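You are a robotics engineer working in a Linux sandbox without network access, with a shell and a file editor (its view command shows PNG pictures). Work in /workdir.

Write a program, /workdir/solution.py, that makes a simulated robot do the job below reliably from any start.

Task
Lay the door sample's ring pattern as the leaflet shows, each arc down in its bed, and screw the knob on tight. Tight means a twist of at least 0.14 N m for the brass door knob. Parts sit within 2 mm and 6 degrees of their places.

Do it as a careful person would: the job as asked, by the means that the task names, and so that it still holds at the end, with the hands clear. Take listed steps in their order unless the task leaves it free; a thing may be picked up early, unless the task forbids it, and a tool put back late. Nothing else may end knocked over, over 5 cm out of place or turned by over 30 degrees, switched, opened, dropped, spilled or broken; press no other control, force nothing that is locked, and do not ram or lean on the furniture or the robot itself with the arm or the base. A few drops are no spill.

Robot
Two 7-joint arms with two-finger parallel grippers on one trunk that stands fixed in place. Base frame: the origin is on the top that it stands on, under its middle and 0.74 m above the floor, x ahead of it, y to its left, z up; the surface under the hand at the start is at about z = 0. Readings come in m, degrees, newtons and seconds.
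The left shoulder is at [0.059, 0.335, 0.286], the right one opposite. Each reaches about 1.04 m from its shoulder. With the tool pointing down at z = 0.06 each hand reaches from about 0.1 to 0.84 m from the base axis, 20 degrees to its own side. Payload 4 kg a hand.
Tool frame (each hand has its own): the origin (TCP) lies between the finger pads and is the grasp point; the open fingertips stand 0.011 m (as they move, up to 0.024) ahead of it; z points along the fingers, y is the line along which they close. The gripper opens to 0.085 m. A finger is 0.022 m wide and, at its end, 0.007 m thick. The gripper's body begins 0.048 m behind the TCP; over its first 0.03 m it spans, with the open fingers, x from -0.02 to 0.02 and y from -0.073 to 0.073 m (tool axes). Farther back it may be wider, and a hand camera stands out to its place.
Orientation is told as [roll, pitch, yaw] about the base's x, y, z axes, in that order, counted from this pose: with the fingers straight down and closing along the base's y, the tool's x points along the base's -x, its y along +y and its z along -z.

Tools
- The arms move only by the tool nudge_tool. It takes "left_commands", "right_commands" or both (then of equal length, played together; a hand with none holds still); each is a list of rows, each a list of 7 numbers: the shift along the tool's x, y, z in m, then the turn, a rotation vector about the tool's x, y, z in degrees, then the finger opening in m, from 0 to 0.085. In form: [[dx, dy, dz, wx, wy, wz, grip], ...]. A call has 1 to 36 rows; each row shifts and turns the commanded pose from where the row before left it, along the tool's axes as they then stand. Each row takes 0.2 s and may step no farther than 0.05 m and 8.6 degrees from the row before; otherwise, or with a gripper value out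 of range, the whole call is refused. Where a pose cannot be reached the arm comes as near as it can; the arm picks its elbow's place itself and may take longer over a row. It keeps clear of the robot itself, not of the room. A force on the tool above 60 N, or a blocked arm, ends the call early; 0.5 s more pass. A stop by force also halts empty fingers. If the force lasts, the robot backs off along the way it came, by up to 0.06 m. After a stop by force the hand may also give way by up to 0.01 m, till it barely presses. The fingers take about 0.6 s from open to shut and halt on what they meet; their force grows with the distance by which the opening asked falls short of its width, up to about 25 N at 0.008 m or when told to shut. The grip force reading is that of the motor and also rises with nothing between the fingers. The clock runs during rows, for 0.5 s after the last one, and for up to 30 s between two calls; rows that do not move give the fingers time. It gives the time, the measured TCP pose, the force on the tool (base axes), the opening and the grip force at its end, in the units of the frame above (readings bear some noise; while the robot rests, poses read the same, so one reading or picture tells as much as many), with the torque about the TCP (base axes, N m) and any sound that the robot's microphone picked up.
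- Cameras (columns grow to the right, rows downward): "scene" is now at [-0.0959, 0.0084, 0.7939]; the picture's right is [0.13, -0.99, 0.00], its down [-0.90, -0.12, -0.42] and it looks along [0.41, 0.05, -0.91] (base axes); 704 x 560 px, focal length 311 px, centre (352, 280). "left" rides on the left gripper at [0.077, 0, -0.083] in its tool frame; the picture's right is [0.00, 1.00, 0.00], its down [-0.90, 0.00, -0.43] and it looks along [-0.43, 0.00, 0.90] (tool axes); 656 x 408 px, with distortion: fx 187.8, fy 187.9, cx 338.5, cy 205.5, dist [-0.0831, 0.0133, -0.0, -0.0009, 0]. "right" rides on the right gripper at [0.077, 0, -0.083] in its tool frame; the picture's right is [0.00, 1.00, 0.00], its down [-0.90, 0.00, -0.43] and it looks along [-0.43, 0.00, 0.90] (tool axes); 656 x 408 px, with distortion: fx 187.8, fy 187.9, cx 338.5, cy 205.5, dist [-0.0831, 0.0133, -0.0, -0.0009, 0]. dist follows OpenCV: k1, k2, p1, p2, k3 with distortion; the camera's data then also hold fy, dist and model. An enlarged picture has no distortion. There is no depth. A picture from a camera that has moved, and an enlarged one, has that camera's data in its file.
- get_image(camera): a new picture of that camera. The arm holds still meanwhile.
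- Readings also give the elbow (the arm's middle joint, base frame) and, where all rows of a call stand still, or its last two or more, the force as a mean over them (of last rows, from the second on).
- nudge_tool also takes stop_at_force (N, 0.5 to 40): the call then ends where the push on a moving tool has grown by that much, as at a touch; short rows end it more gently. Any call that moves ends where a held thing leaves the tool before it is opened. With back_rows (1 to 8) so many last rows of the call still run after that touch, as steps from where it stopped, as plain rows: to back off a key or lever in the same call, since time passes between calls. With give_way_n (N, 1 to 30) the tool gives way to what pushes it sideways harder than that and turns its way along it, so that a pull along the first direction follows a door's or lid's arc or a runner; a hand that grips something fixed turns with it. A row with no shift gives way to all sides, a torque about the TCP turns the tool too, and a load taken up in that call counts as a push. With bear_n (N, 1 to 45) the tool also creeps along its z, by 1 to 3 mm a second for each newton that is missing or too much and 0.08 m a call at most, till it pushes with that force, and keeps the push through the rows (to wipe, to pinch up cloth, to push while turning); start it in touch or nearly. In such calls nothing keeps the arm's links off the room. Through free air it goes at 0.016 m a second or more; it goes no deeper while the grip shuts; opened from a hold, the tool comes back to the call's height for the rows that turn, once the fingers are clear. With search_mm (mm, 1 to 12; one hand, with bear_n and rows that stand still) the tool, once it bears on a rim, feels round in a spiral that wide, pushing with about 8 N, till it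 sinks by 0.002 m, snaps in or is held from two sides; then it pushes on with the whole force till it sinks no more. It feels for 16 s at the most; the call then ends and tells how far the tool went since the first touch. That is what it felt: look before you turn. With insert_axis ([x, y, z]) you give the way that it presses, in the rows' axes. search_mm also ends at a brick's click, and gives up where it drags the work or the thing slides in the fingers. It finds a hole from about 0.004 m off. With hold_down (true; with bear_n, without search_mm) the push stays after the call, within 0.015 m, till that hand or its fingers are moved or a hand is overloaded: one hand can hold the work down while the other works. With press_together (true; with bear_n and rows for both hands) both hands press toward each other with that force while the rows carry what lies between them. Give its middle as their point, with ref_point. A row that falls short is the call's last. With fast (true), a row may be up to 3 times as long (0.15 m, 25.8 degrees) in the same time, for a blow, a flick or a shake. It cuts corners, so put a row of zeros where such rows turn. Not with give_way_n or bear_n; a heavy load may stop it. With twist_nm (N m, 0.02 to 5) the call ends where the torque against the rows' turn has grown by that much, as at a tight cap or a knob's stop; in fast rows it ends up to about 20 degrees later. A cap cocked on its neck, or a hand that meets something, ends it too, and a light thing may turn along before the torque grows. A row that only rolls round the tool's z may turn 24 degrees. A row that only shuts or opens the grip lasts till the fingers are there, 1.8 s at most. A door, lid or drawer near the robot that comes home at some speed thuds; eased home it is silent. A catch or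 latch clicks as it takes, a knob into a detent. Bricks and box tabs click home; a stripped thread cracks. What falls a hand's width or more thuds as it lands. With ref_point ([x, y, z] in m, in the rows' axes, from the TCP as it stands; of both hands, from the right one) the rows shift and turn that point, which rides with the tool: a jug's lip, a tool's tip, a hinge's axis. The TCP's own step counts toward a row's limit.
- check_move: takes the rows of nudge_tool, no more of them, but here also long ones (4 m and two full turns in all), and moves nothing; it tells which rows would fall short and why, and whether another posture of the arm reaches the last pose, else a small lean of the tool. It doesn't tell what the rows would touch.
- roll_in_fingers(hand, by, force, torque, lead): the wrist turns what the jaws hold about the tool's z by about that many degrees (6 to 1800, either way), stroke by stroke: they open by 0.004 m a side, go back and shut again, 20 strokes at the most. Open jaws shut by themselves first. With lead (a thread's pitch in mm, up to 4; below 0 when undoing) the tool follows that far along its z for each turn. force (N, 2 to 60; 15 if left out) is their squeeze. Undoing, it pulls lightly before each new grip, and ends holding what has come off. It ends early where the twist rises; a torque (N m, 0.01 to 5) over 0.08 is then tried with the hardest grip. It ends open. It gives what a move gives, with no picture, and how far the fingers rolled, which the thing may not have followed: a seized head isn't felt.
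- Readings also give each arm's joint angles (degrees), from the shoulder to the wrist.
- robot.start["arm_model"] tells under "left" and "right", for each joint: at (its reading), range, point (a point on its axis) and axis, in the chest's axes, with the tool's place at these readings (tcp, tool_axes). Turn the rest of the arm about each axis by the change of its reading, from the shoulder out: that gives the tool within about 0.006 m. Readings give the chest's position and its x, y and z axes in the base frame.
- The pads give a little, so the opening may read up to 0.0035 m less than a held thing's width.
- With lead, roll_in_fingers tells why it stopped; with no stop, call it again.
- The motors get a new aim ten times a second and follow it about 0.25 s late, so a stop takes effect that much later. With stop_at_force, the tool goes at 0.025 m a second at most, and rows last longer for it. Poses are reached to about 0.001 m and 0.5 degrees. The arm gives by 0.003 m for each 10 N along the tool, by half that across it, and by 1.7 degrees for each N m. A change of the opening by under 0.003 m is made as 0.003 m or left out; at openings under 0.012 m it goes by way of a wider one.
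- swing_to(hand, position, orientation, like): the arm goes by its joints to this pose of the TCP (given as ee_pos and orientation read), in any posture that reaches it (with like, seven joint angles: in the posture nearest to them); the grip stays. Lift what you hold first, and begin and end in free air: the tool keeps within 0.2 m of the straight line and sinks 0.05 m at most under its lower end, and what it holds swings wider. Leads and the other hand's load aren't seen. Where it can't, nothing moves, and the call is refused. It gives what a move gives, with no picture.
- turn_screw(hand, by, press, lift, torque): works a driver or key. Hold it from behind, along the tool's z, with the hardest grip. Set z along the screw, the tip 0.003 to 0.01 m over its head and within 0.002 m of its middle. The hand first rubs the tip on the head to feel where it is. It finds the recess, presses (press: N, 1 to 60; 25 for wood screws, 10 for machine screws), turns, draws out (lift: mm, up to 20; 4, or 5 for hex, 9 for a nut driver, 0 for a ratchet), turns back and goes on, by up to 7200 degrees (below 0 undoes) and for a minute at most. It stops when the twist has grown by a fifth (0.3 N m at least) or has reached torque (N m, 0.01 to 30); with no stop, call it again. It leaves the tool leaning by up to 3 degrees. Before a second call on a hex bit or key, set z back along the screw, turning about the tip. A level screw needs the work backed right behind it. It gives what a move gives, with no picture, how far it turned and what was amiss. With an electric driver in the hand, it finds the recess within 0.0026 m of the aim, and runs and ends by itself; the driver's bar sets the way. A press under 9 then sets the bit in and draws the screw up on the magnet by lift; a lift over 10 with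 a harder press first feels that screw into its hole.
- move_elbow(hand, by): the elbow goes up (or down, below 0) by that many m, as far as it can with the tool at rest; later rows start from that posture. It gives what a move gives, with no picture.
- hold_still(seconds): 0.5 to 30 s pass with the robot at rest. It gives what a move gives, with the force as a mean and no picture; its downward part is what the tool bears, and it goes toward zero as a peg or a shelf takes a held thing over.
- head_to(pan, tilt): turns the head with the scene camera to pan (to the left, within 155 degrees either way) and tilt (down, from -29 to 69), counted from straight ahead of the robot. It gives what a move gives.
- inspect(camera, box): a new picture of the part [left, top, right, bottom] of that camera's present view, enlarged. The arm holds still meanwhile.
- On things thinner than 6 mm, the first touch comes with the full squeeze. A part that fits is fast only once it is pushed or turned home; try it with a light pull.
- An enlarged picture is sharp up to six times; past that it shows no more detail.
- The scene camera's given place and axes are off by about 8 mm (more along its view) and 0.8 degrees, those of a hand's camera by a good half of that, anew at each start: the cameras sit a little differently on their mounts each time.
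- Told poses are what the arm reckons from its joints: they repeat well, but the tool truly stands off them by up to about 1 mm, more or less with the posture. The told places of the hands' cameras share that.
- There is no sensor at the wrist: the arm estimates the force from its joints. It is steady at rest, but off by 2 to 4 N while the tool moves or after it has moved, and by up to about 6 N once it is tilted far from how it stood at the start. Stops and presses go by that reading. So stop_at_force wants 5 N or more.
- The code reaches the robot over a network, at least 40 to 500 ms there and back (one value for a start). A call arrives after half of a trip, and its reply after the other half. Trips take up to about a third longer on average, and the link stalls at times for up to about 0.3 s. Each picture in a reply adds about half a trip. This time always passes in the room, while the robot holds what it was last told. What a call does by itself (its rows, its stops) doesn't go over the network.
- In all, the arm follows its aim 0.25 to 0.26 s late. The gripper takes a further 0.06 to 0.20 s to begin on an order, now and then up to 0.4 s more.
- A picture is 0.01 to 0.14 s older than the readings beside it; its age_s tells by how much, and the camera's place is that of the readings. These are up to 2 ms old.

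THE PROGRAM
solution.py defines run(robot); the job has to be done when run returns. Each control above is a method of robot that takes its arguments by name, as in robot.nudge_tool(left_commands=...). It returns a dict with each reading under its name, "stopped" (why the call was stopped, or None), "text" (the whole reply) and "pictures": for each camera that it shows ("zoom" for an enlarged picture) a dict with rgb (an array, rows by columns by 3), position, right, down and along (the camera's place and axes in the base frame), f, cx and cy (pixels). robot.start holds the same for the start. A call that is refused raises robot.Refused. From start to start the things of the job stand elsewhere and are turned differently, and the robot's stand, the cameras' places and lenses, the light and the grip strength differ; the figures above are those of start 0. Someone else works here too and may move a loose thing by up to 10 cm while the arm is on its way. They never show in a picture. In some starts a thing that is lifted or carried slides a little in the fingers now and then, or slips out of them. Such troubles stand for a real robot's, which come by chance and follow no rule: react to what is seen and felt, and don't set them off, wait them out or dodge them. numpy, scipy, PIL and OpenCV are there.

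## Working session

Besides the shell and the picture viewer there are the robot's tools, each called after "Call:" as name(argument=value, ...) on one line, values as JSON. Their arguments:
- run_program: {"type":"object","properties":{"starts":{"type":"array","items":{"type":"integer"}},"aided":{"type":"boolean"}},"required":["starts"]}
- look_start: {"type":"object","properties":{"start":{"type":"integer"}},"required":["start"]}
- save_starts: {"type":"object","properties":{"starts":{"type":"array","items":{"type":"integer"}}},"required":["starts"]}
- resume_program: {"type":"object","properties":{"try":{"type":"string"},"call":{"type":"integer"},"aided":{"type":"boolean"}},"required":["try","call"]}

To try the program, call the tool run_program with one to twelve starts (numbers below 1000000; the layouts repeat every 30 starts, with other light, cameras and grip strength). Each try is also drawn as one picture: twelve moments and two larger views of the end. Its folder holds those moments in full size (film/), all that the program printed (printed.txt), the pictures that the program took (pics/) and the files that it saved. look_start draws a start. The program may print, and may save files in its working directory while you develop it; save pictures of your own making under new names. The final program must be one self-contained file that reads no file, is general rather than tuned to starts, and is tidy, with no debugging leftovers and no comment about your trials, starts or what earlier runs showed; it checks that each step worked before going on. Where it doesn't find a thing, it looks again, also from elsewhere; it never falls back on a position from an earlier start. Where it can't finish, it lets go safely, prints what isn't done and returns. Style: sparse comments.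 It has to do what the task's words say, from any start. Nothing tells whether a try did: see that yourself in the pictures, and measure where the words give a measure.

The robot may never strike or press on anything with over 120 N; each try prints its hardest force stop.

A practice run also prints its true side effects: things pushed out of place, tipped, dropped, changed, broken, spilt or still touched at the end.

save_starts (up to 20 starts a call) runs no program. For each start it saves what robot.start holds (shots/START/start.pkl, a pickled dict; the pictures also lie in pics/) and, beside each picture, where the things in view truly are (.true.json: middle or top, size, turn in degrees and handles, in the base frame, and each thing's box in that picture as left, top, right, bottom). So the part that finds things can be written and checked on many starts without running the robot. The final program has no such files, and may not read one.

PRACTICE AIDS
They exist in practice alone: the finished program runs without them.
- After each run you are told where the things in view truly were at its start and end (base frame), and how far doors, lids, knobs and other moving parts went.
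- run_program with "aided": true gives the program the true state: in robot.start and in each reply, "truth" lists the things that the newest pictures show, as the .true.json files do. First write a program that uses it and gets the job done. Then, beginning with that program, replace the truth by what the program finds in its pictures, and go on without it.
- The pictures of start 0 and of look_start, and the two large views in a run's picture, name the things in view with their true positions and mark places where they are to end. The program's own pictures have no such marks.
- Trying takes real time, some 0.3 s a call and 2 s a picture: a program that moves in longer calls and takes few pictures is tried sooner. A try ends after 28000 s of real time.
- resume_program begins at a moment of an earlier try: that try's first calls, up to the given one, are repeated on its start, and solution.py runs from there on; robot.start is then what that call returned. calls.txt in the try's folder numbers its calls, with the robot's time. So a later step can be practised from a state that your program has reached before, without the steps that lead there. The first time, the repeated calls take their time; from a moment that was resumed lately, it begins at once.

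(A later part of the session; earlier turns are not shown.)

```bash
cd /workdir && cat src/c_fixtures.py src/d_motion.py src/e_rig.py
```

```text
def best_match(view, image, template, bases, reach, cell=0.0025):
    """Slide a template over the picture in the plane of each base frame; gives the best frame and its score."""
    margin = int(reach / cell)
    size = np.array(template.shape) + 2 * margin
    corners = np.array([(0, 0), (size[0] - 1, 0), (0, size[1] - 1), size - 1])
    best = (None, -1.0)
    for base in bases:
        pixels = view.project(apply(base, np.c_[(corners - (size - 1) / 2) * cell, np.zeros(4)]))
        warp = cv2.getPerspectiveTransform(np.float32(corners[:, ::-1]), np.float32(pixels))
        above = cv2.warpPerspective(image, warp, tuple(size[::-1]), flags=cv2.INTER_LINEAR | cv2.WARP_INVERSE_MAP,
                                    borderValue=float(np.median(image)))
        _, score, _, where = cv2.minMaxLoc(cv2.matchTemplate(above, template, cv2.TM_CCOEFF_NORMED))
        if score > best[1]:
            best = (base @ flat(*(np.array(where[::-1]) - margin) * cell), score)
    return best


def cells(half_x, half_y, cell=0.0025):
    return np.meshgrid(*(np.arange(-round(half / cell), round(half / cell) + 1) * cell for half in (half_x, half_y)), indexing="ij")


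def find_door(view, bases, reach):
    """The door's frame as this picture tells it, or None."""
    x, y = cells(DOOR_HALF - 0.005, DOOR_HALF - 0.005)
    radii = {kind: np.hypot(x, y) for kind in ARCS} | {"corner": np.hypot(abs(x) - CORNER_CENTRE, abs(y) - CORNER_CENTRE)}
    template = sum(abs(radii[kind] - ARCS[kind][0]) < WALL_OFFSET + 0.001 for kind in ARCS).astype(np.float32)
    rise = flat(z=(DOOR_TOP + WALL_TOP) / 2)
    guess, score = best_match(view, view.warm, template, [base @ rise for base in bases], reach)
    if score < 0.4:
        return None
    door, fits, seen = fit([view], guess @ np.linalg.inv(rise), [WALLS], (0.02, 0.02, 0.01, 0.02, 0.02, 0.1), (0.005, 0.003, 0.002))
    return door if share(fits, seen) > 0.6 and fits.sum() > 200 else None


def face_name_plate(view, door):
    """Turn the door's frame by quarters until the brass plate lies on its -x side."""
    x, y = cells(0.005, 0.03)
    strip = np.c_[x.ravel() - DOOR_HALF - 0.012, y.ravel(), np.full(x.size, 0.008)]
    turns = [door @ flat(yaw=quarter * np.pi / 2) for quarter in range(4)]
    return max(turns, key=lambda turn: np.nan_to_num(view.sample(view.green + view.light, apply(turn, strip))).mean())


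def find_leaflet(view, around):
    """The leaflet's frame, from the step between the table and its white foot, or None."""
    x, y = cells(0.0125, LEAFLET_HALF + 0.015)
    template = ((x > 0) & (abs(y) < LEAFLET_HALF)).astype(np.float32)
    guess, score = best_match(view, view.light - view.warm, template, [around @ flat(yaw=yaw * DEG) for yaw in range(-30, 31, 2)], 0.15)
    if score < 0.6:
        return None
    leaflet, fits, seen = fit([view], guess, [(*leaflet_edges(), "strongest")], ON_TABLE, (0.006, 0.003))
    return leaflet if share(fits, seen) > 0.5 and fits.sum() > 40 else None


def calibrate(sightings, door):
    """The door's frame and each camera's mount from pairs of a view and the door in its camera's frame."""
    cameras = sorted({view.camera for view, _ in sightings})

    def unpack(values):
        mounts = {camera: frame(row[:3], row[3:]) for camera, row in zip(cameras, values[3:].reshape(-1, 6))}
        return flat(values[0], values[1], 0, values[2]), mounts

    def misses(values):
        place, mounts = unpack(values)
        out = [values[3:] / np.tile([0.005, 0.005, 0.012] + [0.6 * DEG] * 3, len(cameras))]
        for view, seen in sightings:
            noise = 0.0005 + seen[2, 3] / view.focal
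            out.append(between(place, view.told @ mounts[view.camera] @ seen) / (noise * np.array([1, 1, 2, 10, 10, 5])))
        return np.concatenate(out)

    start = np.r_[door[:2, 3], yaw_of(door), np.zeros(6 * len(cameras))]
    return unpack(least_squares(misses, start, loss="soft_l1", f_scale=2.0, x_scale=0.01).x)


WRIST, UPPER_ARM, FOREARM = 0.3095, 0.4208, 0.3143
JOINT_MARGIN = np.array([5, 5, 5, 8, 5, 4, 10]) * DEG
# Spheres round the gripper's body, camera and wrist in the tool's frame: x, y, z, radius.
HAND_BODY = np.array([(0, 0, -z, 0.042) for z in (0.09, 0.115, 0.14, 0.17)] + [(0, 0, -z, 0.05) for z in (0.2, 0.235, 0.27, 0.31)]
                     + [(0.08, 0, -0.102, 0.026), (0.055, 0.025, -0.155, 0.034), (0.055, -0.025, -0.155, 0.034), (-0.03, 0, -0.15, 0.035)])
MAST_BOXES = (((-0.048, -0.048, 0), (0.048, 0.048, 0.042)), ((-0.09, -0.027, 0), (0.069, 0.027, 0.101)))
MAST_ROD = (np.array([0, 0, 0.1]), np.array([-0.1, 0, 0.7]), 0.025)
DOOR_BOXES = (((-DOOR_HALF, -DOOR_HALF, 0), (DOOR_HALF, DOOR_HALF, DOOR_TOP)), ((-0.122, -0.122, 0), (0.122, 0.122, WALL_TOP)),
              ((-0.156, -0.046, 0), (0, 0.046, 0.012)), ((-0.012, -0.154, 0), (0.012, 0.154, 0.008)), ((-0.003, -0.003, 0), (0.003, 0.003, 0.031)))


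class Arm:
    """Kinematics of one arm, for many postures at once."""

    def __init__(self, start, hand):
        model = start["arm_model"][hand]
        chest = np.eye(4)
        chest[:3] = np.c_[np.transpose(start["chest axes"]), start["chest position"]]
        self.zero, self.limits = np.radians(model["at"]), np.radians(model["range"])
        self.points, axes = apply(chest, model["point"]), np.array(model["axis"]) @ chest[:3, :3].T
        self.axes = axes / np.linalg.norm(axes, axis=1, keepdims=True)
        self.tool = chest @ frame(model["tcp"], Rotation.from_matrix(np.transpose(model["tool_axes"])).as_rotvec())
        self.shoulder = np.r_[self.points[0, :2], self.points[1, 2]]

    def forward(self, postures):
        """Tool frames, and the places and axes of the joints."""
        postures = np.atleast_2d(postures)
        chain, points, axes = np.tile(np.eye(4), (len(postures), 1, 1)), [], []
        for point, axis, angles in zip(self.points, self.axes, (postures - self.zero).T):
            points.append(chain[:, :3, :3] @ point + chain[:, :3, 3])
            axes.append(chain[:, :3, :3] @ axis)
            link = np.tile(np.eye(4), (len(postures), 1, 1))
            link[:, :3, :3] = Rotation.from_rotvec(angles[:, None] * axis).as_matrix()
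            link[:, :3, 3] = point - link[:, :3, :3] @ point
            chain = chain @ link
        return chain @ self.tool, np.stack(points, 1), np.stack(axes, 1)

    def solve(self, poses, near=None):
        """Elbow-up postures for tool frames; rows of nan where there is none."""
        poses = np.reshape(poses, (-1, 4, 4))
        reach = poses[:, :3, 3] - WRIST * poses[:, :3, 2] - self.shoulder
        span = np.clip(np.linalg.norm(reach, axis=1), 0.2, 0.73)
        postures = np.zeros((len(poses), 7))
        postures[:, 0] = np.arctan2(reach[:, 1], reach[:, 0])
        postures[:, 1] = np.arctan2(np.hypot(*reach.T[:2]), reach[:, 2]) - np.arccos((UPPER_ARM ** 2 + span ** 2 - FOREARM ** 2) / (2 * UPPER_ARM * span))
        postures[:, 3] = np.arccos((span ** 2 - UPPER_ARM ** 2 - FOREARM ** 2) / (2 * UPPER_ARM * FOREARM))
        postures[:, 5] = 45 * DEG
        if near is not None:
            postures[:] = near
        free = [0, 1, 3, 4, 5, 6]
        for _ in range(30):
            tools, points, axes = self.forward(postures)
            turn = Rotation.from_matrix(poses[:, :3, :3] @ tools[:, :3, :3].transpose(0, 2, 1)).as_rotvec()
            miss = np.c_[poses[:, :3, 3] - tools[:, :3, 3], 0.3 * turn]
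            slopes = np.concatenate([np.cross(axes, tools[:, None, :3, 3] - points), 0.3 * axes], 2)[:, free]
            step = np.linalg.solve(slopes @ slopes.transpose(0, 2, 1) + 1e-4 * np.eye(6), slopes @ miss[..., None])[..., 0]
            postures[:, free] += step / np.maximum(1, abs(step).max(1, keepdims=True) / 0.5)
        postures = (postures + np.pi) % (2 * np.pi) - np.pi
        postures[(np.linalg.norm(miss, axis=1) > 0.001) | ~self.allows(postures)] = np.nan
        return postures

    def allows(self, postures):
        margins = np.c_[JOINT_MARGIN, JOINT_MARGIN]
        margins[3] = (18 * DEG, 1.5 * DEG)
        return ((postures > self.limits[:, 0] + margins[:, 0]) & (postures < self.limits[:, 1] - margins[:, 1])).all(-1)

    def rods(self, posture):
        """The arm as rods (start, end, radius): column, upper arm, forearm and hand."""
        tools, points, _ = self.forward(posture)
        return [(self.shoulder * (1, 1, 0), self.shoulder, 0.05), (self.shoulder, points[0, 3], 0.06),
                (points[0, 3], points[0, 5], 0.055), (points[0, 5], apply(tools[0], (0, 0, -0.07)), 0.1)]


def hand_spheres(opening, held=None):
    """Centres and radii that outline the hand and what it holds, in the tool's frame."""
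    ribs = finger_ribs(opening)
    ribs = np.concatenate([ribs[:, :-1] * (1 - share) + ribs[:, 1:] * share for share in (0, 1 / 3, 2 / 3)] + [ribs[:, -1:]], 1)
    skin = np.vstack([(ribs[:, :, :2] * (1 - share) + ribs[:, :, 2:] * share).reshape(-1, 3) for share in np.linspace(0, 1, 5)])
    skin = skin if held is None else np.vstack([skin, np.unique(held.points(), axis=0)])
    return np.vstack([skin, HAND_BODY[:, :3]]), np.r_[np.zeros(len(skin)), HAND_BODY[:, 3]]


class Room:
    """What is known of the table: the door, the leaflet, the loose parts and the parts laid so far."""

    def __init__(self):
        self.door = self.leaflet = None
        self.loose, self.laid = [], []

    def over_table(self, point):
        x, y, _ = local(self.door, point)
        return abs(x) < TABLE_BACK - 0.025 and abs(y) < TABLE_HALF

    def on_door(self, points):
        return abs(local(self.door, points)[..., :2]).max(-1) < DOOR_HALF

    def missing(self):
        return INVENTORY - Counter(part.name for part in self.loose + self.laid)

    def register(self, found):
        """Take in fresh sightings; one part too many means that the nearest of its kind has been moved."""
        self.loose = [part for part in self.loose if not overlap(part, found)]
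        for new in found:
            twins = [part for part in self.loose if part.name == new.name and part not in found]
            if twins and new.name not in self.missing():
                self.loose.remove(min(twins, key=lambda part: np.linalg.norm(part.place - new.place)))
            self.loose.append(new)

    def fixture_distance(self, points):
        """Distance from all that a hand has to keep well clear of."""
        gaps = [box_distance(points, *box) - 0.006 for box in MAST_BOXES] + [rod_distance(points, *MAST_ROD) - 0.015]
        if self.door is not None:
            x, y, _ = local(self.door, points).T
            gaps += [TABLE_HALF + 0.1 - abs(y), TABLE_BACK - x]
        if self.leaflet is not None:
            x, y, z = local(self.leaflet, points).T
            front = (LEAFLET_LEAN * z - x) / np.hypot(1, LEAFLET_LEAN)
            gaps.append(outside(np.c_[np.maximum(front, x - LEAFLET_DEPTH), abs(y) - LEAFLET_HALF - 0.005, z - LEAFLET_TOP]) - 0.005)
        return np.min(gaps, axis=0)

    def low_distance(self, points, ignore=()):
        """Distance from the door and the parts."""
        gaps = [part.distance(points) for part in self.loose + self.laid if part not in ignore]
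        if self.door is not None:
            gaps += [box_distance(local(self.door, points), *box) for box in DOOR_BOXES]
        return np.min(gaps + [np.ones(len(points))], axis=0)

    def clearance(self, arm, postures, opening, rods, held=None, ignore=()):
        """The least free distance of the arm and its load in each posture; rods are those of the other arm."""
        tools, joints, _ = arm.forward(postures)
        centres, radii = hand_spheres(opening, held)
        hand = centres @ tools[:, :3, :3].transpose(0, 2, 1) + tools[:, None, :3, 3]
        shares = np.linspace(0.2, 1, 5)[:, None]
        links = np.concatenate([joints[:, None, a] * (1 - shares) + joints[:, None, b] * shares for a, b in ((1, 3), (3, 5))], 1)
        points, radii = np.concatenate([hand, links], 1), np.r_[radii, np.full(10, 0.055)]
        gaps = self.fixture_distance(points.reshape(-1, 3)).reshape(points.shape[:2])
        gaps = np.min([gaps, points[..., 2]] + [rod_distance(points, *rod) - 0.02 for rod in rods], axis=0)
        gaps[:, :-10] = np.minimum(gaps[:, :-10], rod_distance(hand, arm.shoulder * (1, 1, 0), arm.shoulder, 0.058))
        low = points[..., 2] - radii < 0.08
        gaps[low] = np.minimum(gaps[low], self.low_distance(points[low], ignore))
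        return (gaps - radii).min(1)


def sweep(postures, step=2.5 * DEG):
    """Postures at small steps along straight joint moves through the given ones."""
    legs = [np.linspace(a, b, 2 + int((abs(b - a) * (2, 2, 1, 2, 1, 1, 0.4)).max() / step)) for a, b in zip(postures[:-1], postures[1:])]
    return np.vstack(legs)


def find_route(arm, start, goal, clearance):
    """Postures that lead from start to goal by straight joint moves in free air, or None."""
    needed = min(0.01, clearance(np.array([start, goal])).min() - 0.001)
    random = np.random.default_rng(0)
    routes = []
    for trial in range(400):
        count = 0 if trial == 0 else 1 + trial % 2
        spread = min(1.0, 0.15 + trial / 150)
        vias = start + np.sort(random.random((count, 1)), axis=0) * (goal - start)
        detour = random.normal(size=(count, 7)) * spread * np.array([20, 20, 0, 25, 0, 0, 50]) * DEG
        detour[:, 5] = -detour[:, 1] - detour[:, 3]
        if not arm.allows(vias + detour).all():
            continue
        route = [start, *(vias + detour), goal]
        postures = sweep(route)
        if clearance(postures[::4]).min() >= needed and clearance(postures).min() >= needed:
            routes.append((len(postures) + 300 * arm.forward(postures)[0][:, 2, 3].max(), route[1:]))
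            if trial == 0 or len(routes) == 6:
                break
    return min(routes, key=lambda entry: entry[0])[1] if routes else None


class Trouble(Exception):
    """A step didn't work; it may be tried another way."""


class Refusal(Trouble):
    pass


class Bump(Trouble):
    pass


class Slip(Trouble):
    def __init__(self, part):
        super().__init__(f"the {part.name} slipped out")
        self.part = part


REST = np.array([0, -15, 0, 70, 0, 60, 0]) * DEG
OVERLOOK = np.array([0, -10, 0, 80, 0, 110, 0]) * DEG
BALL = np.array([v for v in itertools.product((-1, 0, 1), repeat=3) if any(v)])
BALL = 1.08 * BALL / np.linalg.norm(BALL, axis=1, keepdims=True)


def other(hand):
    return HANDS[1 - HANDS.index(hand)]


class Rig:
    """The robot's moves and pictures, in terms of frames."""

    def __init__(self, robot, room):
        self.robot, self.room, self.reading = robot, room, robot.start
        self.arms = {hand: Arm(robot.start, hand) for hand in HANDS}
        self.aim = {hand: self.tool(hand) for hand in HANDS}
        self.opening = dict.fromkeys(HANDS, 0.085)
        self.held = dict.fromkeys(HANDS)
        self.lenses = robot.start["pictures"]
        self.mounts = {camera: np.eye(4) for camera in ("scene", *HANDS)}
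        self.eyes = {hand: np.linalg.inv(self.tool(hand)) @ camera_frame(self.lenses[hand]) for hand in HANDS}

    def tool(self, hand):
        turn = Rotation.from_euler("xyz", self.reading[f"{hand}_orientation"], degrees=True)
        return frame(self.reading[f"{hand}_ee_pos"], turn.as_rotvec()) @ DOWN

    def posture(self, hand):
        return np.radians(self.reading[f"{hand}_joint angles"])

    def width(self, hand):
        return self.reading[f"{hand}_gripper_width"]

    def carried(self, hand):
        return self.held[hand].at(self.tool(hand) @ self.held[hand].pose)

    def call(self, control, **arguments):
        try:
            self.reading = getattr(self.robot, control)(**arguments)
        except self.robot.Refused as refusal:
            raise Refusal(f"{control} was refused: {refusal}") from None
        for hand, part in self.held.items():
            if part and (self.width(hand) < 0.008 or "left the tool" in (self.reading["stopped"] or "")):
                self.held[hand], self.aim[hand] = None, self.tool(hand)
                raise Slip(part.at(self.tool(hand) @ part.pose))
        return self.reading["stopped"]

    def rows(self, hand, start, goal, step=0.02):
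        """Rows that lead the tool along a straight line."""
        way = between(start, goal)
        count = int(min(36, max(np.linalg.norm(way[:3]) / step, np.linalg.norm(way[3:]) / (6 * DEG)) + 1))
        shifts = Rotation.from_rotvec(-np.arange(count)[:, None] * way[3:] / count).apply(way[:3] / count)
        return [[*shift.tolist(), *(way[3:] / count / DEG).tolist(), float(self.opening[hand])] for shift in shifts]

    def move(self, hand, goal, step=0.02, **options):
        """Go straight to a frame; gives the reason if the move was stopped."""
        stopped = self.call("nudge_tool", **{f"{hand}_commands": self.rows(hand, self.aim[hand], goal, step)}, **options)
        arrived = not stopped and np.linalg.norm(between(goal, self.tool(hand))[:3]) < 0.003
        self.aim[hand] = goal if arrived else self.tool(hand)
        return stopped

    def follow(self, hand, poses, **options):
        """Go through frames that lie close together, a row for each."""
        rows = [row for a, b in zip([self.aim[hand], *poses], poses) for row in self.rows(hand, a, b)]
        stopped = self.call("nudge_tool", **{f"{hand}_commands": rows}, **options)
        self.aim[hand] = self.tool(hand)
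        return stopped

    def grip(self, hand, opening):
        self.opening[hand] = opening
        self.call("nudge_tool", **{f"{hand}_commands": [[0.0] * 6 + [float(opening)]]})

    def clearance(self, hand, postures, opening=None, held=None, ignore=(), other_posture=None):
        rods = self.arms[other(hand)].rods(self.posture(other(hand)) if other_posture is None else other_posture)
        return self.room.clearance(self.arms[hand], postures, self.opening[hand] if opening is None else opening, rods, held, ignore)

    def swing(self, hand, posture, pose=None, halvings=2):
        pose = self.arms[hand].forward(posture)[0][0] if pose is None else pose
        orientation = Rotation.from_matrix((pose @ DOWN)[:3, :3]).as_euler("xyz", degrees=True)
        try:
            stopped = self.call("swing_to", hand=hand, position=pose[:3, 3].tolist(), orientation=orientation.tolist(), like=(posture / DEG).tolist())
        except Refusal:
            if not halvings:
                raise
            self.swing(hand, (self.posture(hand) + posture) / 2, None, halvings - 1)
            return self.swing(hand, posture, pose, halvings - 1)
        self.aim[hand] = self.tool(hand) if stopped else pose
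        if stopped:
            raise Bump(f"the {hand} arm was stopped: {stopped}")

    def travel(self, hand, posture, pose=None):
        """Take the arm through free air to a posture, whose exact tool frame may be given."""
        start, held = self.posture(hand), self.held[hand]
        if pose is None and abs(posture - start).max() < 4 * DEG:
            return
        opening = self.width(hand) if held else None
        route = find_route(self.arms[hand], start, posture, lambda postures: self.clearance(hand, postures, opening, held))
        if route is None:
            raise Trouble(f"no free way for the {hand} arm")
        stops = []
        for a, b in zip([start] + route, route):
            stops += list(np.linspace(a, b, 2 + int(abs(b - a)[:6].max() / (50 * DEG)))[1:])
        for stop in stops[:-1]:
            self.swing(hand, stop)
        self.swing(hand, posture, pose)

    def picture(self, camera, box, distance=1.0):
        """An enlarged view, with the robot and the leaflet marked as hidden."""
        zoom = self.robot.inspect(camera=camera, box=[float(edge) for edge in box])["pictures"]["zoom"]
        view = View(camera, zoom, self.mounts[camera], distance)
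        for hand in HANDS:
            tool, ribs = self.tool(hand), finger_ribs(self.width(hand))
            view.blockers += [apply(tool, np.vstack(pair)) for finger in ribs for pair in zip(finger[:-1], finger[1:])]
            view.blockers += [apply(tool, sphere[:3]) + BALL * sphere[3] for sphere in HAND_BODY if hand != camera]
        rods = [rod for hand in HANDS for rod in self.arms[hand].rods(self.posture(hand))[:3]] + [MAST_ROD]
        view.blockers += [np.vstack([start + BALL * radius, end + BALL * radius]) for start, end, radius in rods]
        view.blockers += [np.array(list(itertools.product(*zip(*box)))) for box in MAST_BOXES]
        view.hide()
        return view

    def look(self, hand, points):
        """A view from a hand's camera, enlarged to show these points."""
        lens = self.lenses[hand]
        rays = local(self.tool(hand) @ self.eyes[hand] @ self.mounts[hand], points)
        distance = max(0.05, rays[:, 2].mean())
        rays = np.clip(rays[:, :2] / np.maximum(rays[:, 2:], 1e-3), (-1.3, -1.1), (1.3, 1.1))
        square = (rays ** 2).sum(1, keepdims=True)
        pixels = rays * (1 + lens["dist"][0] * square + lens["dist"][1] * square ** 2) * lens["f"] + (lens["cx"], lens["cy"])
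        size = np.array(lens["rgb"].shape[1::-1])
        half = np.maximum(np.ptp(pixels, axis=0) / 2, size / 12)
        middle = np.clip((pixels.min(0) + pixels.max(0)) / 2, half, size - half)
        return self.picture(hand, np.r_[np.maximum(middle - half, 0), np.minimum(middle + half, size)], distance)
```

```bash
cd /workdir && cat src/f_plan.py src/g_look.py
```

```text
PAD_HALF, BED_GRIP, TABLE_GRIP = 0.011, 0.0085, 0.0105
CARRY, LOOK_BACK, NEAR_BACK = 0.05, 0.10, 0.035


@dataclass(eq=False)
class Way:
    """How to take a part; hold is the tool's frame in the part's. With rest, it goes there instead of its place."""
    hand: str
    hold: np.ndarray
    width: float
    opening: float
    cost: float
    rest: np.ndarray = None


def raised(pose, height):
    return flat(z=height) @ pose


def backed(pose, distance):
    return pose @ flat(z=-distance)


def grip_width(kind):
    """The opening at which flat pads hold the part."""
    if kind == "knob":
        return KNOB_WIDTH
    inner = ARCS[kind][0] - ARC_WIDTH / 2
    return ARC_WIDTH + inner - np.sqrt(inner ** 2 - PAD_HALF ** 2)


def pinch(spot, width, depth, pitch):
    """The tool's frame for pads that reach so deep under a spot, leaning by pitch about their closing line."""
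    anchor = -PAD_HALF * np.clip(pitch / (45 * DEG), -1, 1)
    sunk = (PAD_HALF - abs(anchor)) * abs(np.sin(pitch)) - depth
    return spot @ flat(z=sunk) @ DOWN @ frame(turn=(0, pitch, 0)) @ frame((-anchor, 0, -fingertip(width)))


def holds(kind, seating):
    """Ways to hold a part as (tool's frame in the part's, width, cost); with seating, only those fit to seat it."""
    width = grip_width(kind)
    for pitch in np.radians([0] if seating else [0, 15, -15, 25, -25, 35, -35, 45, -45, 55, -55]):
        cost = abs(pitch) / (15 * DEG)
        if kind == "knob":
            for yaw in range(0, 360, 15):
                yield flat(z=-0.008, yaw=yaw * DEG) @ DOWN @ frame(turn=(0, pitch, 0)) @ flat(z=0.008 - fingertip(width)), width, cost
            continue
        radius, half = ARCS[kind]
        depths = [(BED_GRIP, 0)] if seating else [(TABLE_GRIP, 0)] if pitch else [(TABLE_GRIP, 0), (0.0055, 1.5)]
        for along, flip, (depth, extra) in itertools.product(np.linspace(-1, 1, 7) * (half * DEG * radius - 0.014), (90, -90), depths):
            spot = flat(-radius, yaw=along / radius) @ flat(radius - (width - ARC_WIDTH) / 2, yaw=flip * DEG)
            yield pinch(spot, width, depth, pitch), width, cost + extra + abs(along) / 0.02
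        if kind == "corner" and not seating:
            x, y, _ = arc_line(kind, ARC_WIDTH / 2, 2)[0][1]
            for shift, flip in itertools.product((0, 0.005, -0.005), (0, np.pi)):
                yield pinch(flat(x + shift, yaw=flip), 2 * y, TABLE_GRIP, pitch), 2 * y, cost + 3 + 100 * abs(shift)


class Planner:
    def __init__(self, rig):
        self.rig, self.room, self.failed = rig, rig.room, []

    def effort(self, hand, tools, opening, ignore, seat=False):
        """What it costs to work with the tool at these frames (inf if it can't), and the postures."""
        arm, tools = self.rig.arms[hand], np.reshape(tools, (-1, 4, 4))
        stages = np.stack([tools, raised(tools, CARRY), backed(tools, NEAR_BACK), backed(tools, 0.07 if seat else LOOK_BACK)], 1)
        postures = arm.solve(stages).reshape(-1, 4, 7)
        costs = np.full(len(tools), np.inf)
        valid = np.nan_to_num(np.ptp(postures, axis=1), nan=np.inf).max(1) < 40 * DEG
        if not valid.any():
            return costs, postures[:, 0]
        gaps = self.rig.clearance(hand, postures[valid].reshape(-1, 7), opening, ignore=ignore, other_posture=REST).reshape(-1, 4)
        elbow, wrist = postures[valid, 0, 3] / DEG, abs(postures[valid, 0, 5]) / DEG
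        costs[valid] = (np.maximum(0, 0.006 - gaps[:, 0]) * (0 if seat else 500) + np.maximum(0, 0.015 - gaps[:, 1:].min(1)) * 100
                        + np.maximum(0, 40 - elbow) / 20 + np.maximum(0, 20 - wrist) / 10
                        + np.where((gaps[:, 0] > 0.0005) & (gaps[:, 1:].min(1) > 0.003), 0, np.inf))
        for failed_hand, failed, penalty in self.failed:
            costs[(failed_hand == hand) & (abs(tools - failed).max((1, 2)) < 0.05)] += penalty
        return costs, postures[:, 0]

    def takes(self, hand, part, seating):
        """The ways in which a hand can take the part, each with its posture."""
        frames, widths, costs = map(np.array, zip(*holds(part.kind, seating)))
        level = abs((part.pose @ frames)[:, 2, 1]) < 0.6
        ways = []
        for width, (play, extra) in itertools.product(np.unique(widths[level]), ((0.012, 0.0), (0.005, 1.0))):
            some = level & (widths == width)
            efforts, postures = self.effort(hand, part.pose @ frames[some], width + play, [part])
            ways += [(Way(hand, hold, width, width + play, cost + extra), posture)
                     for hold, cost, posture in zip(frames[some], costs[some] + efforts, postures) if np.isfinite(cost)]
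        return ways

    def seats(self, hand, part, goal, frames):
        """What it costs to bring a part to its place with each hold, and the postures there."""
        return self.effort(hand, goal.pose @ np.array(frames), grip_width(goal.kind) + 0.005, [part], seat=True)

    def direct(self, part, goal):
        """The best way to take the part straight to its place, or None."""
        ways = []
        for hand in HANDS:
            options = self.takes(hand, part, True)
            if not options:
                continue
            for (way, start), cost, end in zip(options, *self.seats(hand, part, goal, [way.hold for way, _ in options])):
                way.cost += cost + 0.3 * abs(end[6] - start[6]) / np.pi + 0.5 * (abs(self.rig.posture(hand) - REST).max() < 0.1)
                ways += [way] if np.isfinite(way.cost) else []
        return min(ways, key=lambda way: way.cost, default=None)

    def free_poses(self, part):
        """Frames at which the part could lie on the table, clear of everything."""
        poses = np.array([flat(x, y + self.room.door[1, 3], part.height, yaw * DEG) for x in np.arange(0.13, 0.62, 0.035)
                          for y in np.arange(-0.525, 0.53, 0.035) for yaw in range(0, 360, 45)])
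        points = (local(part.pose, part.core())[::2] @ poses[:, :3, :3].transpose(0, 2, 1) + poses[:, None, :3, 3]).reshape(-1, 3)
        gaps = np.minimum(self.room.low_distance(points, [part]), self.room.fixture_distance(points) - 0.03).reshape(len(poses), -1).min(1)
        return poses[gaps > 0.032], gaps[gaps > 0.032]

    def parking(self, hand):
        """The nearest free spot on which the hand can lay what it holds, or None."""
        part = self.rig.carried(hand)
        poses, gaps = self.free_poses(part)
        costs = 3 * np.linalg.norm(poses[:, :3, 3] - part.place, axis=1) + 50 * np.maximum(0, 0.055 - gaps)
        for batch in np.array_split(np.argsort(costs), 1 + len(costs) // 150):
            tools = poses[batch] @ np.linalg.inv(self.rig.held[hand].pose)
            total = costs[batch] + self.effort(hand, tools, self.rig.width(hand) + 0.008, [])[0]
            if np.isfinite(total).any():
                return poses[batch[total.argmin()]]
        return None

    def relay(self, part, goal):
        """A way to lay the part on a free spot from which a hand can take it to its place, or None."""
        plain = [hold for hold, _, cost in holds(part.kind, True) if cost < 0.01]
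        plain = plain[::max(1, len(plain) // 2)]
        poses, gaps = self.free_poses(part)
        costs = np.full(len(poses), np.inf)
        for hand in HANDS:
            reach = np.linalg.norm(poses[:, :2, 3] - self.rig.arms[hand].shoulder[:2], axis=1)
            costs = np.minimum(costs, np.where(abs(reach - 0.47) < 0.18, self.seats(hand, part, goal, plain)[0].min() + 5 * abs(reach - 0.47), np.inf))
        costs += 3 * np.linalg.norm(poses[:, :3, 3] - part.place, axis=1) + 50 * np.maximum(0, 0.055 - gaps)
        order = np.argsort(costs)[:np.isfinite(costs).sum()]
        options = sorted((way for hand in HANDS for way, _ in self.takes(hand, part, False)), key=lambda way: way.cost)
        for way in options[:12]:
            for batch in np.array_split(order, 1 + len(order) // 150):
                total = costs[batch] + self.effort(way.hand, poses[batch] @ way.hold, way.opening, [part])[0]
                for index in batch[np.argsort(total)[:min(3, np.isfinite(total).sum())]]:
                    if self.direct(part.at(poses[index]), goal):
                        way.rest = poses[index]
                        return way
        return None


def surroundings(part, margin):
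    return (part.core()[:, None] + BALL * (margin, margin, 0.01) + (0, 0, 0.005)).reshape(-1, 3)


class Lookout:
    """Keeps the room up to date from the cameras."""

    def __init__(self, rig):
        self.rig, self.room, self.rejected = rig, rig.room, Counter()

    def scene(self, pan, tilt):
        self.rig.call("head_to", pan=pan, tilt=tilt)
        lens = self.rig.lenses["scene"]
        middle = np.array([lens["cx"], lens["cy"]])
        return self.rig.picture("scene", np.r_[middle * (1 - lens["f"] / 640), middle * (1 + lens["f"] / 640)])

    def find_fixtures(self):
        """Find the door and the leaflet; gives the view and the door as seen in it."""
        for hand in HANDS:
            self.rig.travel(hand, OVERLOOK)
        bases = [flat(0.35, 0, z, yaw * DEG) for yaw in range(-45, 45, 5) for z in (-0.02, 0, 0.02)]
        for pan, tilt in ((0, 58), (20, 54), (-20, 54), (0, 48), (0, 66)):
            view = self.scene(pan, tilt)
            door = find_door(view, bases, 0.33)
            leaflet = None if door is None else find_leaflet(view, flat(door[0, 3] + 0.2, door[1, 3]))
            if leaflet is not None:
                door = face_name_plate(view, door)
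                self.room.door, self.room.leaflet = flat(*door[:2, 3], 0, yaw_of(door)), leaflet
                return view, np.linalg.inv(view.pose) @ door
        raise Trouble("the door and its leaflet weren't found")

    def sight_door(self, hand):
        """Look at the door from three sides; gives each view with the door as seen in it."""
        rig, door, sightings = self.rig, self.room.door, []
        rig.travel(other(hand), REST)
        poses = [door @ flat(z=0.13, yaw=yaw * DEG) @ DOWN @ flat(-0.03) for yaw in range(0, 360, 45)]
        spots = [(posture, pose) for posture, pose in zip(rig.arms[hand].solve(poses), poses)
                 if np.isfinite(posture).all() and rig.clearance(hand, posture)[0] > 0.02]
        for twist in np.radians([-90, 0, 90, 135, 45, -45]):
            if len(sightings) == 3 or not spots:
                break
            rig.travel(hand, *spots.pop(np.argmin([abs(posture[6] - twist) for posture, _ in spots])))
            view = rig.look(hand, apply(door, spokes(np.arange(8) * np.pi / 4) * 0.135 + (0, 0, DOOR_TOP)))
            seen = find_door(view, [raised(door, z) for z in np.linspace(-0.03, 0.03, 16)], 0.05)
            if seen is not None:
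                sightings.append((view, np.linalg.inv(view.pose) @ seen))
        if len(sightings) < 2:
            raise Trouble(f"the {hand} camera didn't make out the door")
        return sightings

    def get_bearings(self):
        """Find everything, and calibrate the cameras on the door."""
        sightings = [self.find_fixtures()]
        views = [sightings[0][0]] + self.overlook(0)
        for hand in HANDS:
            sightings += self.sight_door(hand)
        self.room.door, self.rig.mounts = calibrate(sightings, self.room.door)
        for view in views:
            view.mount = self.rig.mounts[view.camera]
            view.hide()
        self.find_leaflet_again(views[0])
        self.room.register(distinct([part for view in views for part in self.find_parts(view)]))
        for number in range(1, 4):
            if self.room.missing():
                note('search first', dict(self.room.missing()))
                self.survey(number)

    def find_leaflet_again(self, view):
        leaflet = find_leaflet(view, self.room.leaflet)
        if leaflet is not None:
            self.room.leaflet = leaflet

    def overlook(self, number):
        """Views of the whole table; each number stands for other viewpoints."""
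        swivel, lean = ((0, 0), (30, 15), (-15, 30), (55, 5))[number % 4]
        views = []
        for hand, side in zip(HANDS, (1, -1)):
            try:
                self.rig.travel(hand, OVERLOOK + np.radians([side * swivel, lean, 0, -lean, 0, 0, 0]))
            except Trouble:
                continue
        for hand, side in zip(HANDS, (1, -1)):
            for xs in ((0.0, 0.34), (0.26, 0.62 + lean / 200)):
                views.append(self.rig.look(hand, [(x, self.room.door[1, 3] + side * y, 0) for x in xs for y in (0.02, TABLE_HALF)]))
        return views + [self.scene(pan, 54) for pan in (30, -30)]

    def survey(self, number):
        views = self.overlook(number) + [self.scene(0, 58)]
        self.find_leaflet_again(views[-1])
        self.room.register(distinct([part for view in views for part in self.find_parts(view)]))

    def hide_leaflet(self, view):
        view.hide([apply(self.room.leaflet @ flat(0.004), leaflet_corners())])

    def find_parts(self, view):
        """The parts that lie on the table in a view."""
        strays = [part for part in self.room.loose if not part.on_table]

        def wanted(point):
            return (self.room.over_table(point) and not self.room.on_door(point)
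                    and all(np.hypot(*(part.core() - point).T[:2]).min() > 0.025 for part in strays))

        self.hide_leaflet(view)
        return find_arcs(view, wanted) + find_knobs(view, wanted)

    def notice(self, view):
        """Bring the loose parts up to date with a close view."""
        found = self.find_parts(view)
        for part in list(self.room.loose):
            if overlap(part, found) or fit_part([view], part, ON_TABLE, (0.002,))[2].mean() < 0.4:
                continue
            self.room.loose.remove(part)
            fitted = fit_along(lambda guess: fit_part([view], guess, ON_TABLE, (0.004, 0.002, 0.0015))[0], part)
            found += [fitted] if fitted.score > 0.55 else []
        self.room.register(found)

    def look_at(self, hand, part, margin):
        """Look at a loose part again; gives it as it now lies, or None if it isn't where it was."""
        self.notice(self.rig.look(hand, surroundings(part, margin)))
        for seen in self.room.loose:
            if seen.name == part.name and departure(part, seen) < 0.012:
                if part.kind == "knob" and part.on_table:
                    seen.pose = flat(*seen.place, yaw_of(part.pose))
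                return seen
        return None

    def viewpoints(self, hand, centre):
        """For each of four sides, the postures and tool frames from which this hand's camera sees a point."""
        rig, sides = self.rig, []
        for bearing in np.radians([45, 135, 225, 315]):
            for height, yaws in ((0.19, (90, -90, 120, -120)), (0.24, (90, -90, 135, -135, 180))):
                eye = centre + 0.09 * spokes(bearing) + (0, 0, height)
                poses = [flat(*eye, bearing + yaw * DEG) @ DOWN @ frame(-rig.eyes[hand][:3, 3]) for yaw in yaws]
                spots = [(posture, pose) for posture, pose in zip(rig.arms[hand].solve(poses), poses)
                         if np.isfinite(posture).all() and rig.clearance(hand, posture, other_posture=REST)[0] > 0.02]
                if spots:
                    sides.append(spots)
                    break
        return sides

    def views_round(self, centre, count=4):
        """Views of the patch round a point, from so many sides as far as a hand can reach them."""
        rig, views = self.rig, []
        sides = {hand: self.viewpoints(hand, centre) for hand in HANDS}
        hand = max(HANDS, key=lambda hand: len(sides[hand]) - rig.tool(hand)[2, 3])
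        rig.travel(other(hand), REST)
        for spots in sides[hand][:count]:
            rig.travel(hand, *min(spots, key=lambda spot: abs(spot[0] - rig.posture(hand)).sum()))
            views.append(rig.look(hand, centre + spokes(np.arange(8) * np.pi / 4) * 0.16))
        return views

    def locate_door(self, view, covers):
        """The door's frame as this view tells it, from the walls and arcs that these parts don't cover."""
        door, groups = self.room.door, []
        covered = view.silhouette([piece for part in covers + self.room.laid for piece in part.slices()])
        for points, normals, style in (WALLS, RIM):
            band = apply(door, points[:, None] + normals[:, None] * np.array([-0.0012, 0, 0.0012])[:, None])
            bare = np.nan_to_num(view.sample(covered, band), nan=1).max(1) == 0
            groups += [(points[bare], normals[bare], style)] if bare.sum() > 8 else []
        for part in self.room.laid:
            place, (points, normals) = np.linalg.inv(door) @ part.pose, part.edges()
            groups.append((apply(place, points[::2]), normals[::2] @ place[:3, :3].T, "strongest"))
        view.hide([piece for part in covers for piece in part.slices()])
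        door, fits, seen = fit([view], door, groups, (0.001, 0.001, 0.0005, 0.002, 0.002, 0.003), (0.003, 0.002, 0.0015))
        note('  door', fits.sum(), seen.sum(), mm(self.room.door, door))
        view.hide()
        if share(fits, seen) < 0.5 or fits.sum() < 40:
            raise Trouble("the door's beds weren't made out")
        return door

    def door_views(self, centre=None, count=4):
        """Views of the door, each with its camera set right by what it shows."""
        views = self.views_round(apply(self.room.door, (0, 0, DOOR_TOP)) if centre is None else centre, count)
        if len(views) < 2:
            raise Trouble("the door can't be seen from two sides")
        for view in views:
            view.told = self.room.door @ np.linalg.inv(self.locate_door(view, [])) @ view.told
            view.hide()
        return views

    def check_beds(self):
        """Count as loose again each laid arc that stands proud of its bed, or has left it."""
        views = self.door_views()
        for bed in [part for part in self.room.laid if part.kind != "knob"]:
            if len(witnesses(views, bed)) < 2:
                views += self.door_views(0.7 * bed.place + 0.3 * self.room.door[:3, 3], 3)
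            part = fit_along(lambda guess: fit_part(views, guess, ANYHOW, (0.002, 0.0015, 0.0015))[0], bed.at(raised(bed.pose, 0.001)))
            shift = part.core() - bed.core()
            rise = max(shift[[0, -1], 2].max(), shift[:, 2].max() - 0.0006)
            note('  check', bed.name, round(part.score, 2), (shift[[0, 7, 14], 2] * 1e3).round(1), round(np.hypot(*shift.T[:2]).max() * 1e3, 1))
            limit = min(0.0018, 0.0008 + 0.0003 * self.rejected[bed])
            if part.score < 0.55 or rise > limit or np.hypot(*shift.T[:2]).max() > limit + 0.0012:
                self.rejected[bed] += 1
                note('UNSEATED', bed.name)
                self.room.laid.remove(bed)
                self.room.loose += [part] if part.score >= 0.55 else []
        self.gather(views)

    def gather(self, views):
        """Add the missing parts that these views of one patch show, however they lie."""
        missing = self.room.missing()

        def wanted(part):
            return (any(name.endswith(part.name if part.colour else f"{part.kind} arc") for name in missing)
                    and self.room.over_table(part.place) and self.room.low_distance(part.core()).min() > 0.001)

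        for view in views:
            self.hide_leaflet(view)
        found = find_strays(views, wanted) if missing and len(views) > 1 else []
        found = [part for part in found if min(self.room.low_distance(part.points()).min(), part.points()[:, 2].min()) < 0.004]
        for part in found:
            note('stray', part.name, round(part.score, 2), part.place.round(4), round(tilt_of(part.pose) / DEG))
            if part.core()[:, 2].max() < ARC_HEIGHT / 2 + 0.0035:
                part.pose = flat(*part.place[:2], ARC_HEIGHT, yaw_of(part.pose))
        self.room.register(found)
        for view in views if self.room.missing() else ():
            self.notice(view)

    def search(self, name, near=None):
        """Look for a missing part: round a point, on the door, then over the whole table from several sides."""
        looks = [] if near is None else [lambda: self.gather(self.views_round(near * (1, 1, 0)))]
        surveys = [lambda number=number: self.survey(number) for number in range(4)]
        for look in looks + surveys[:1] + [lambda: self.gather(self.door_views())] + surveys[1:]:
            if name in self.room.missing():
                note('search', name)
                look()
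        if name in self.room.missing():
            raise Trouble(f"the {name} wasn't found")
```

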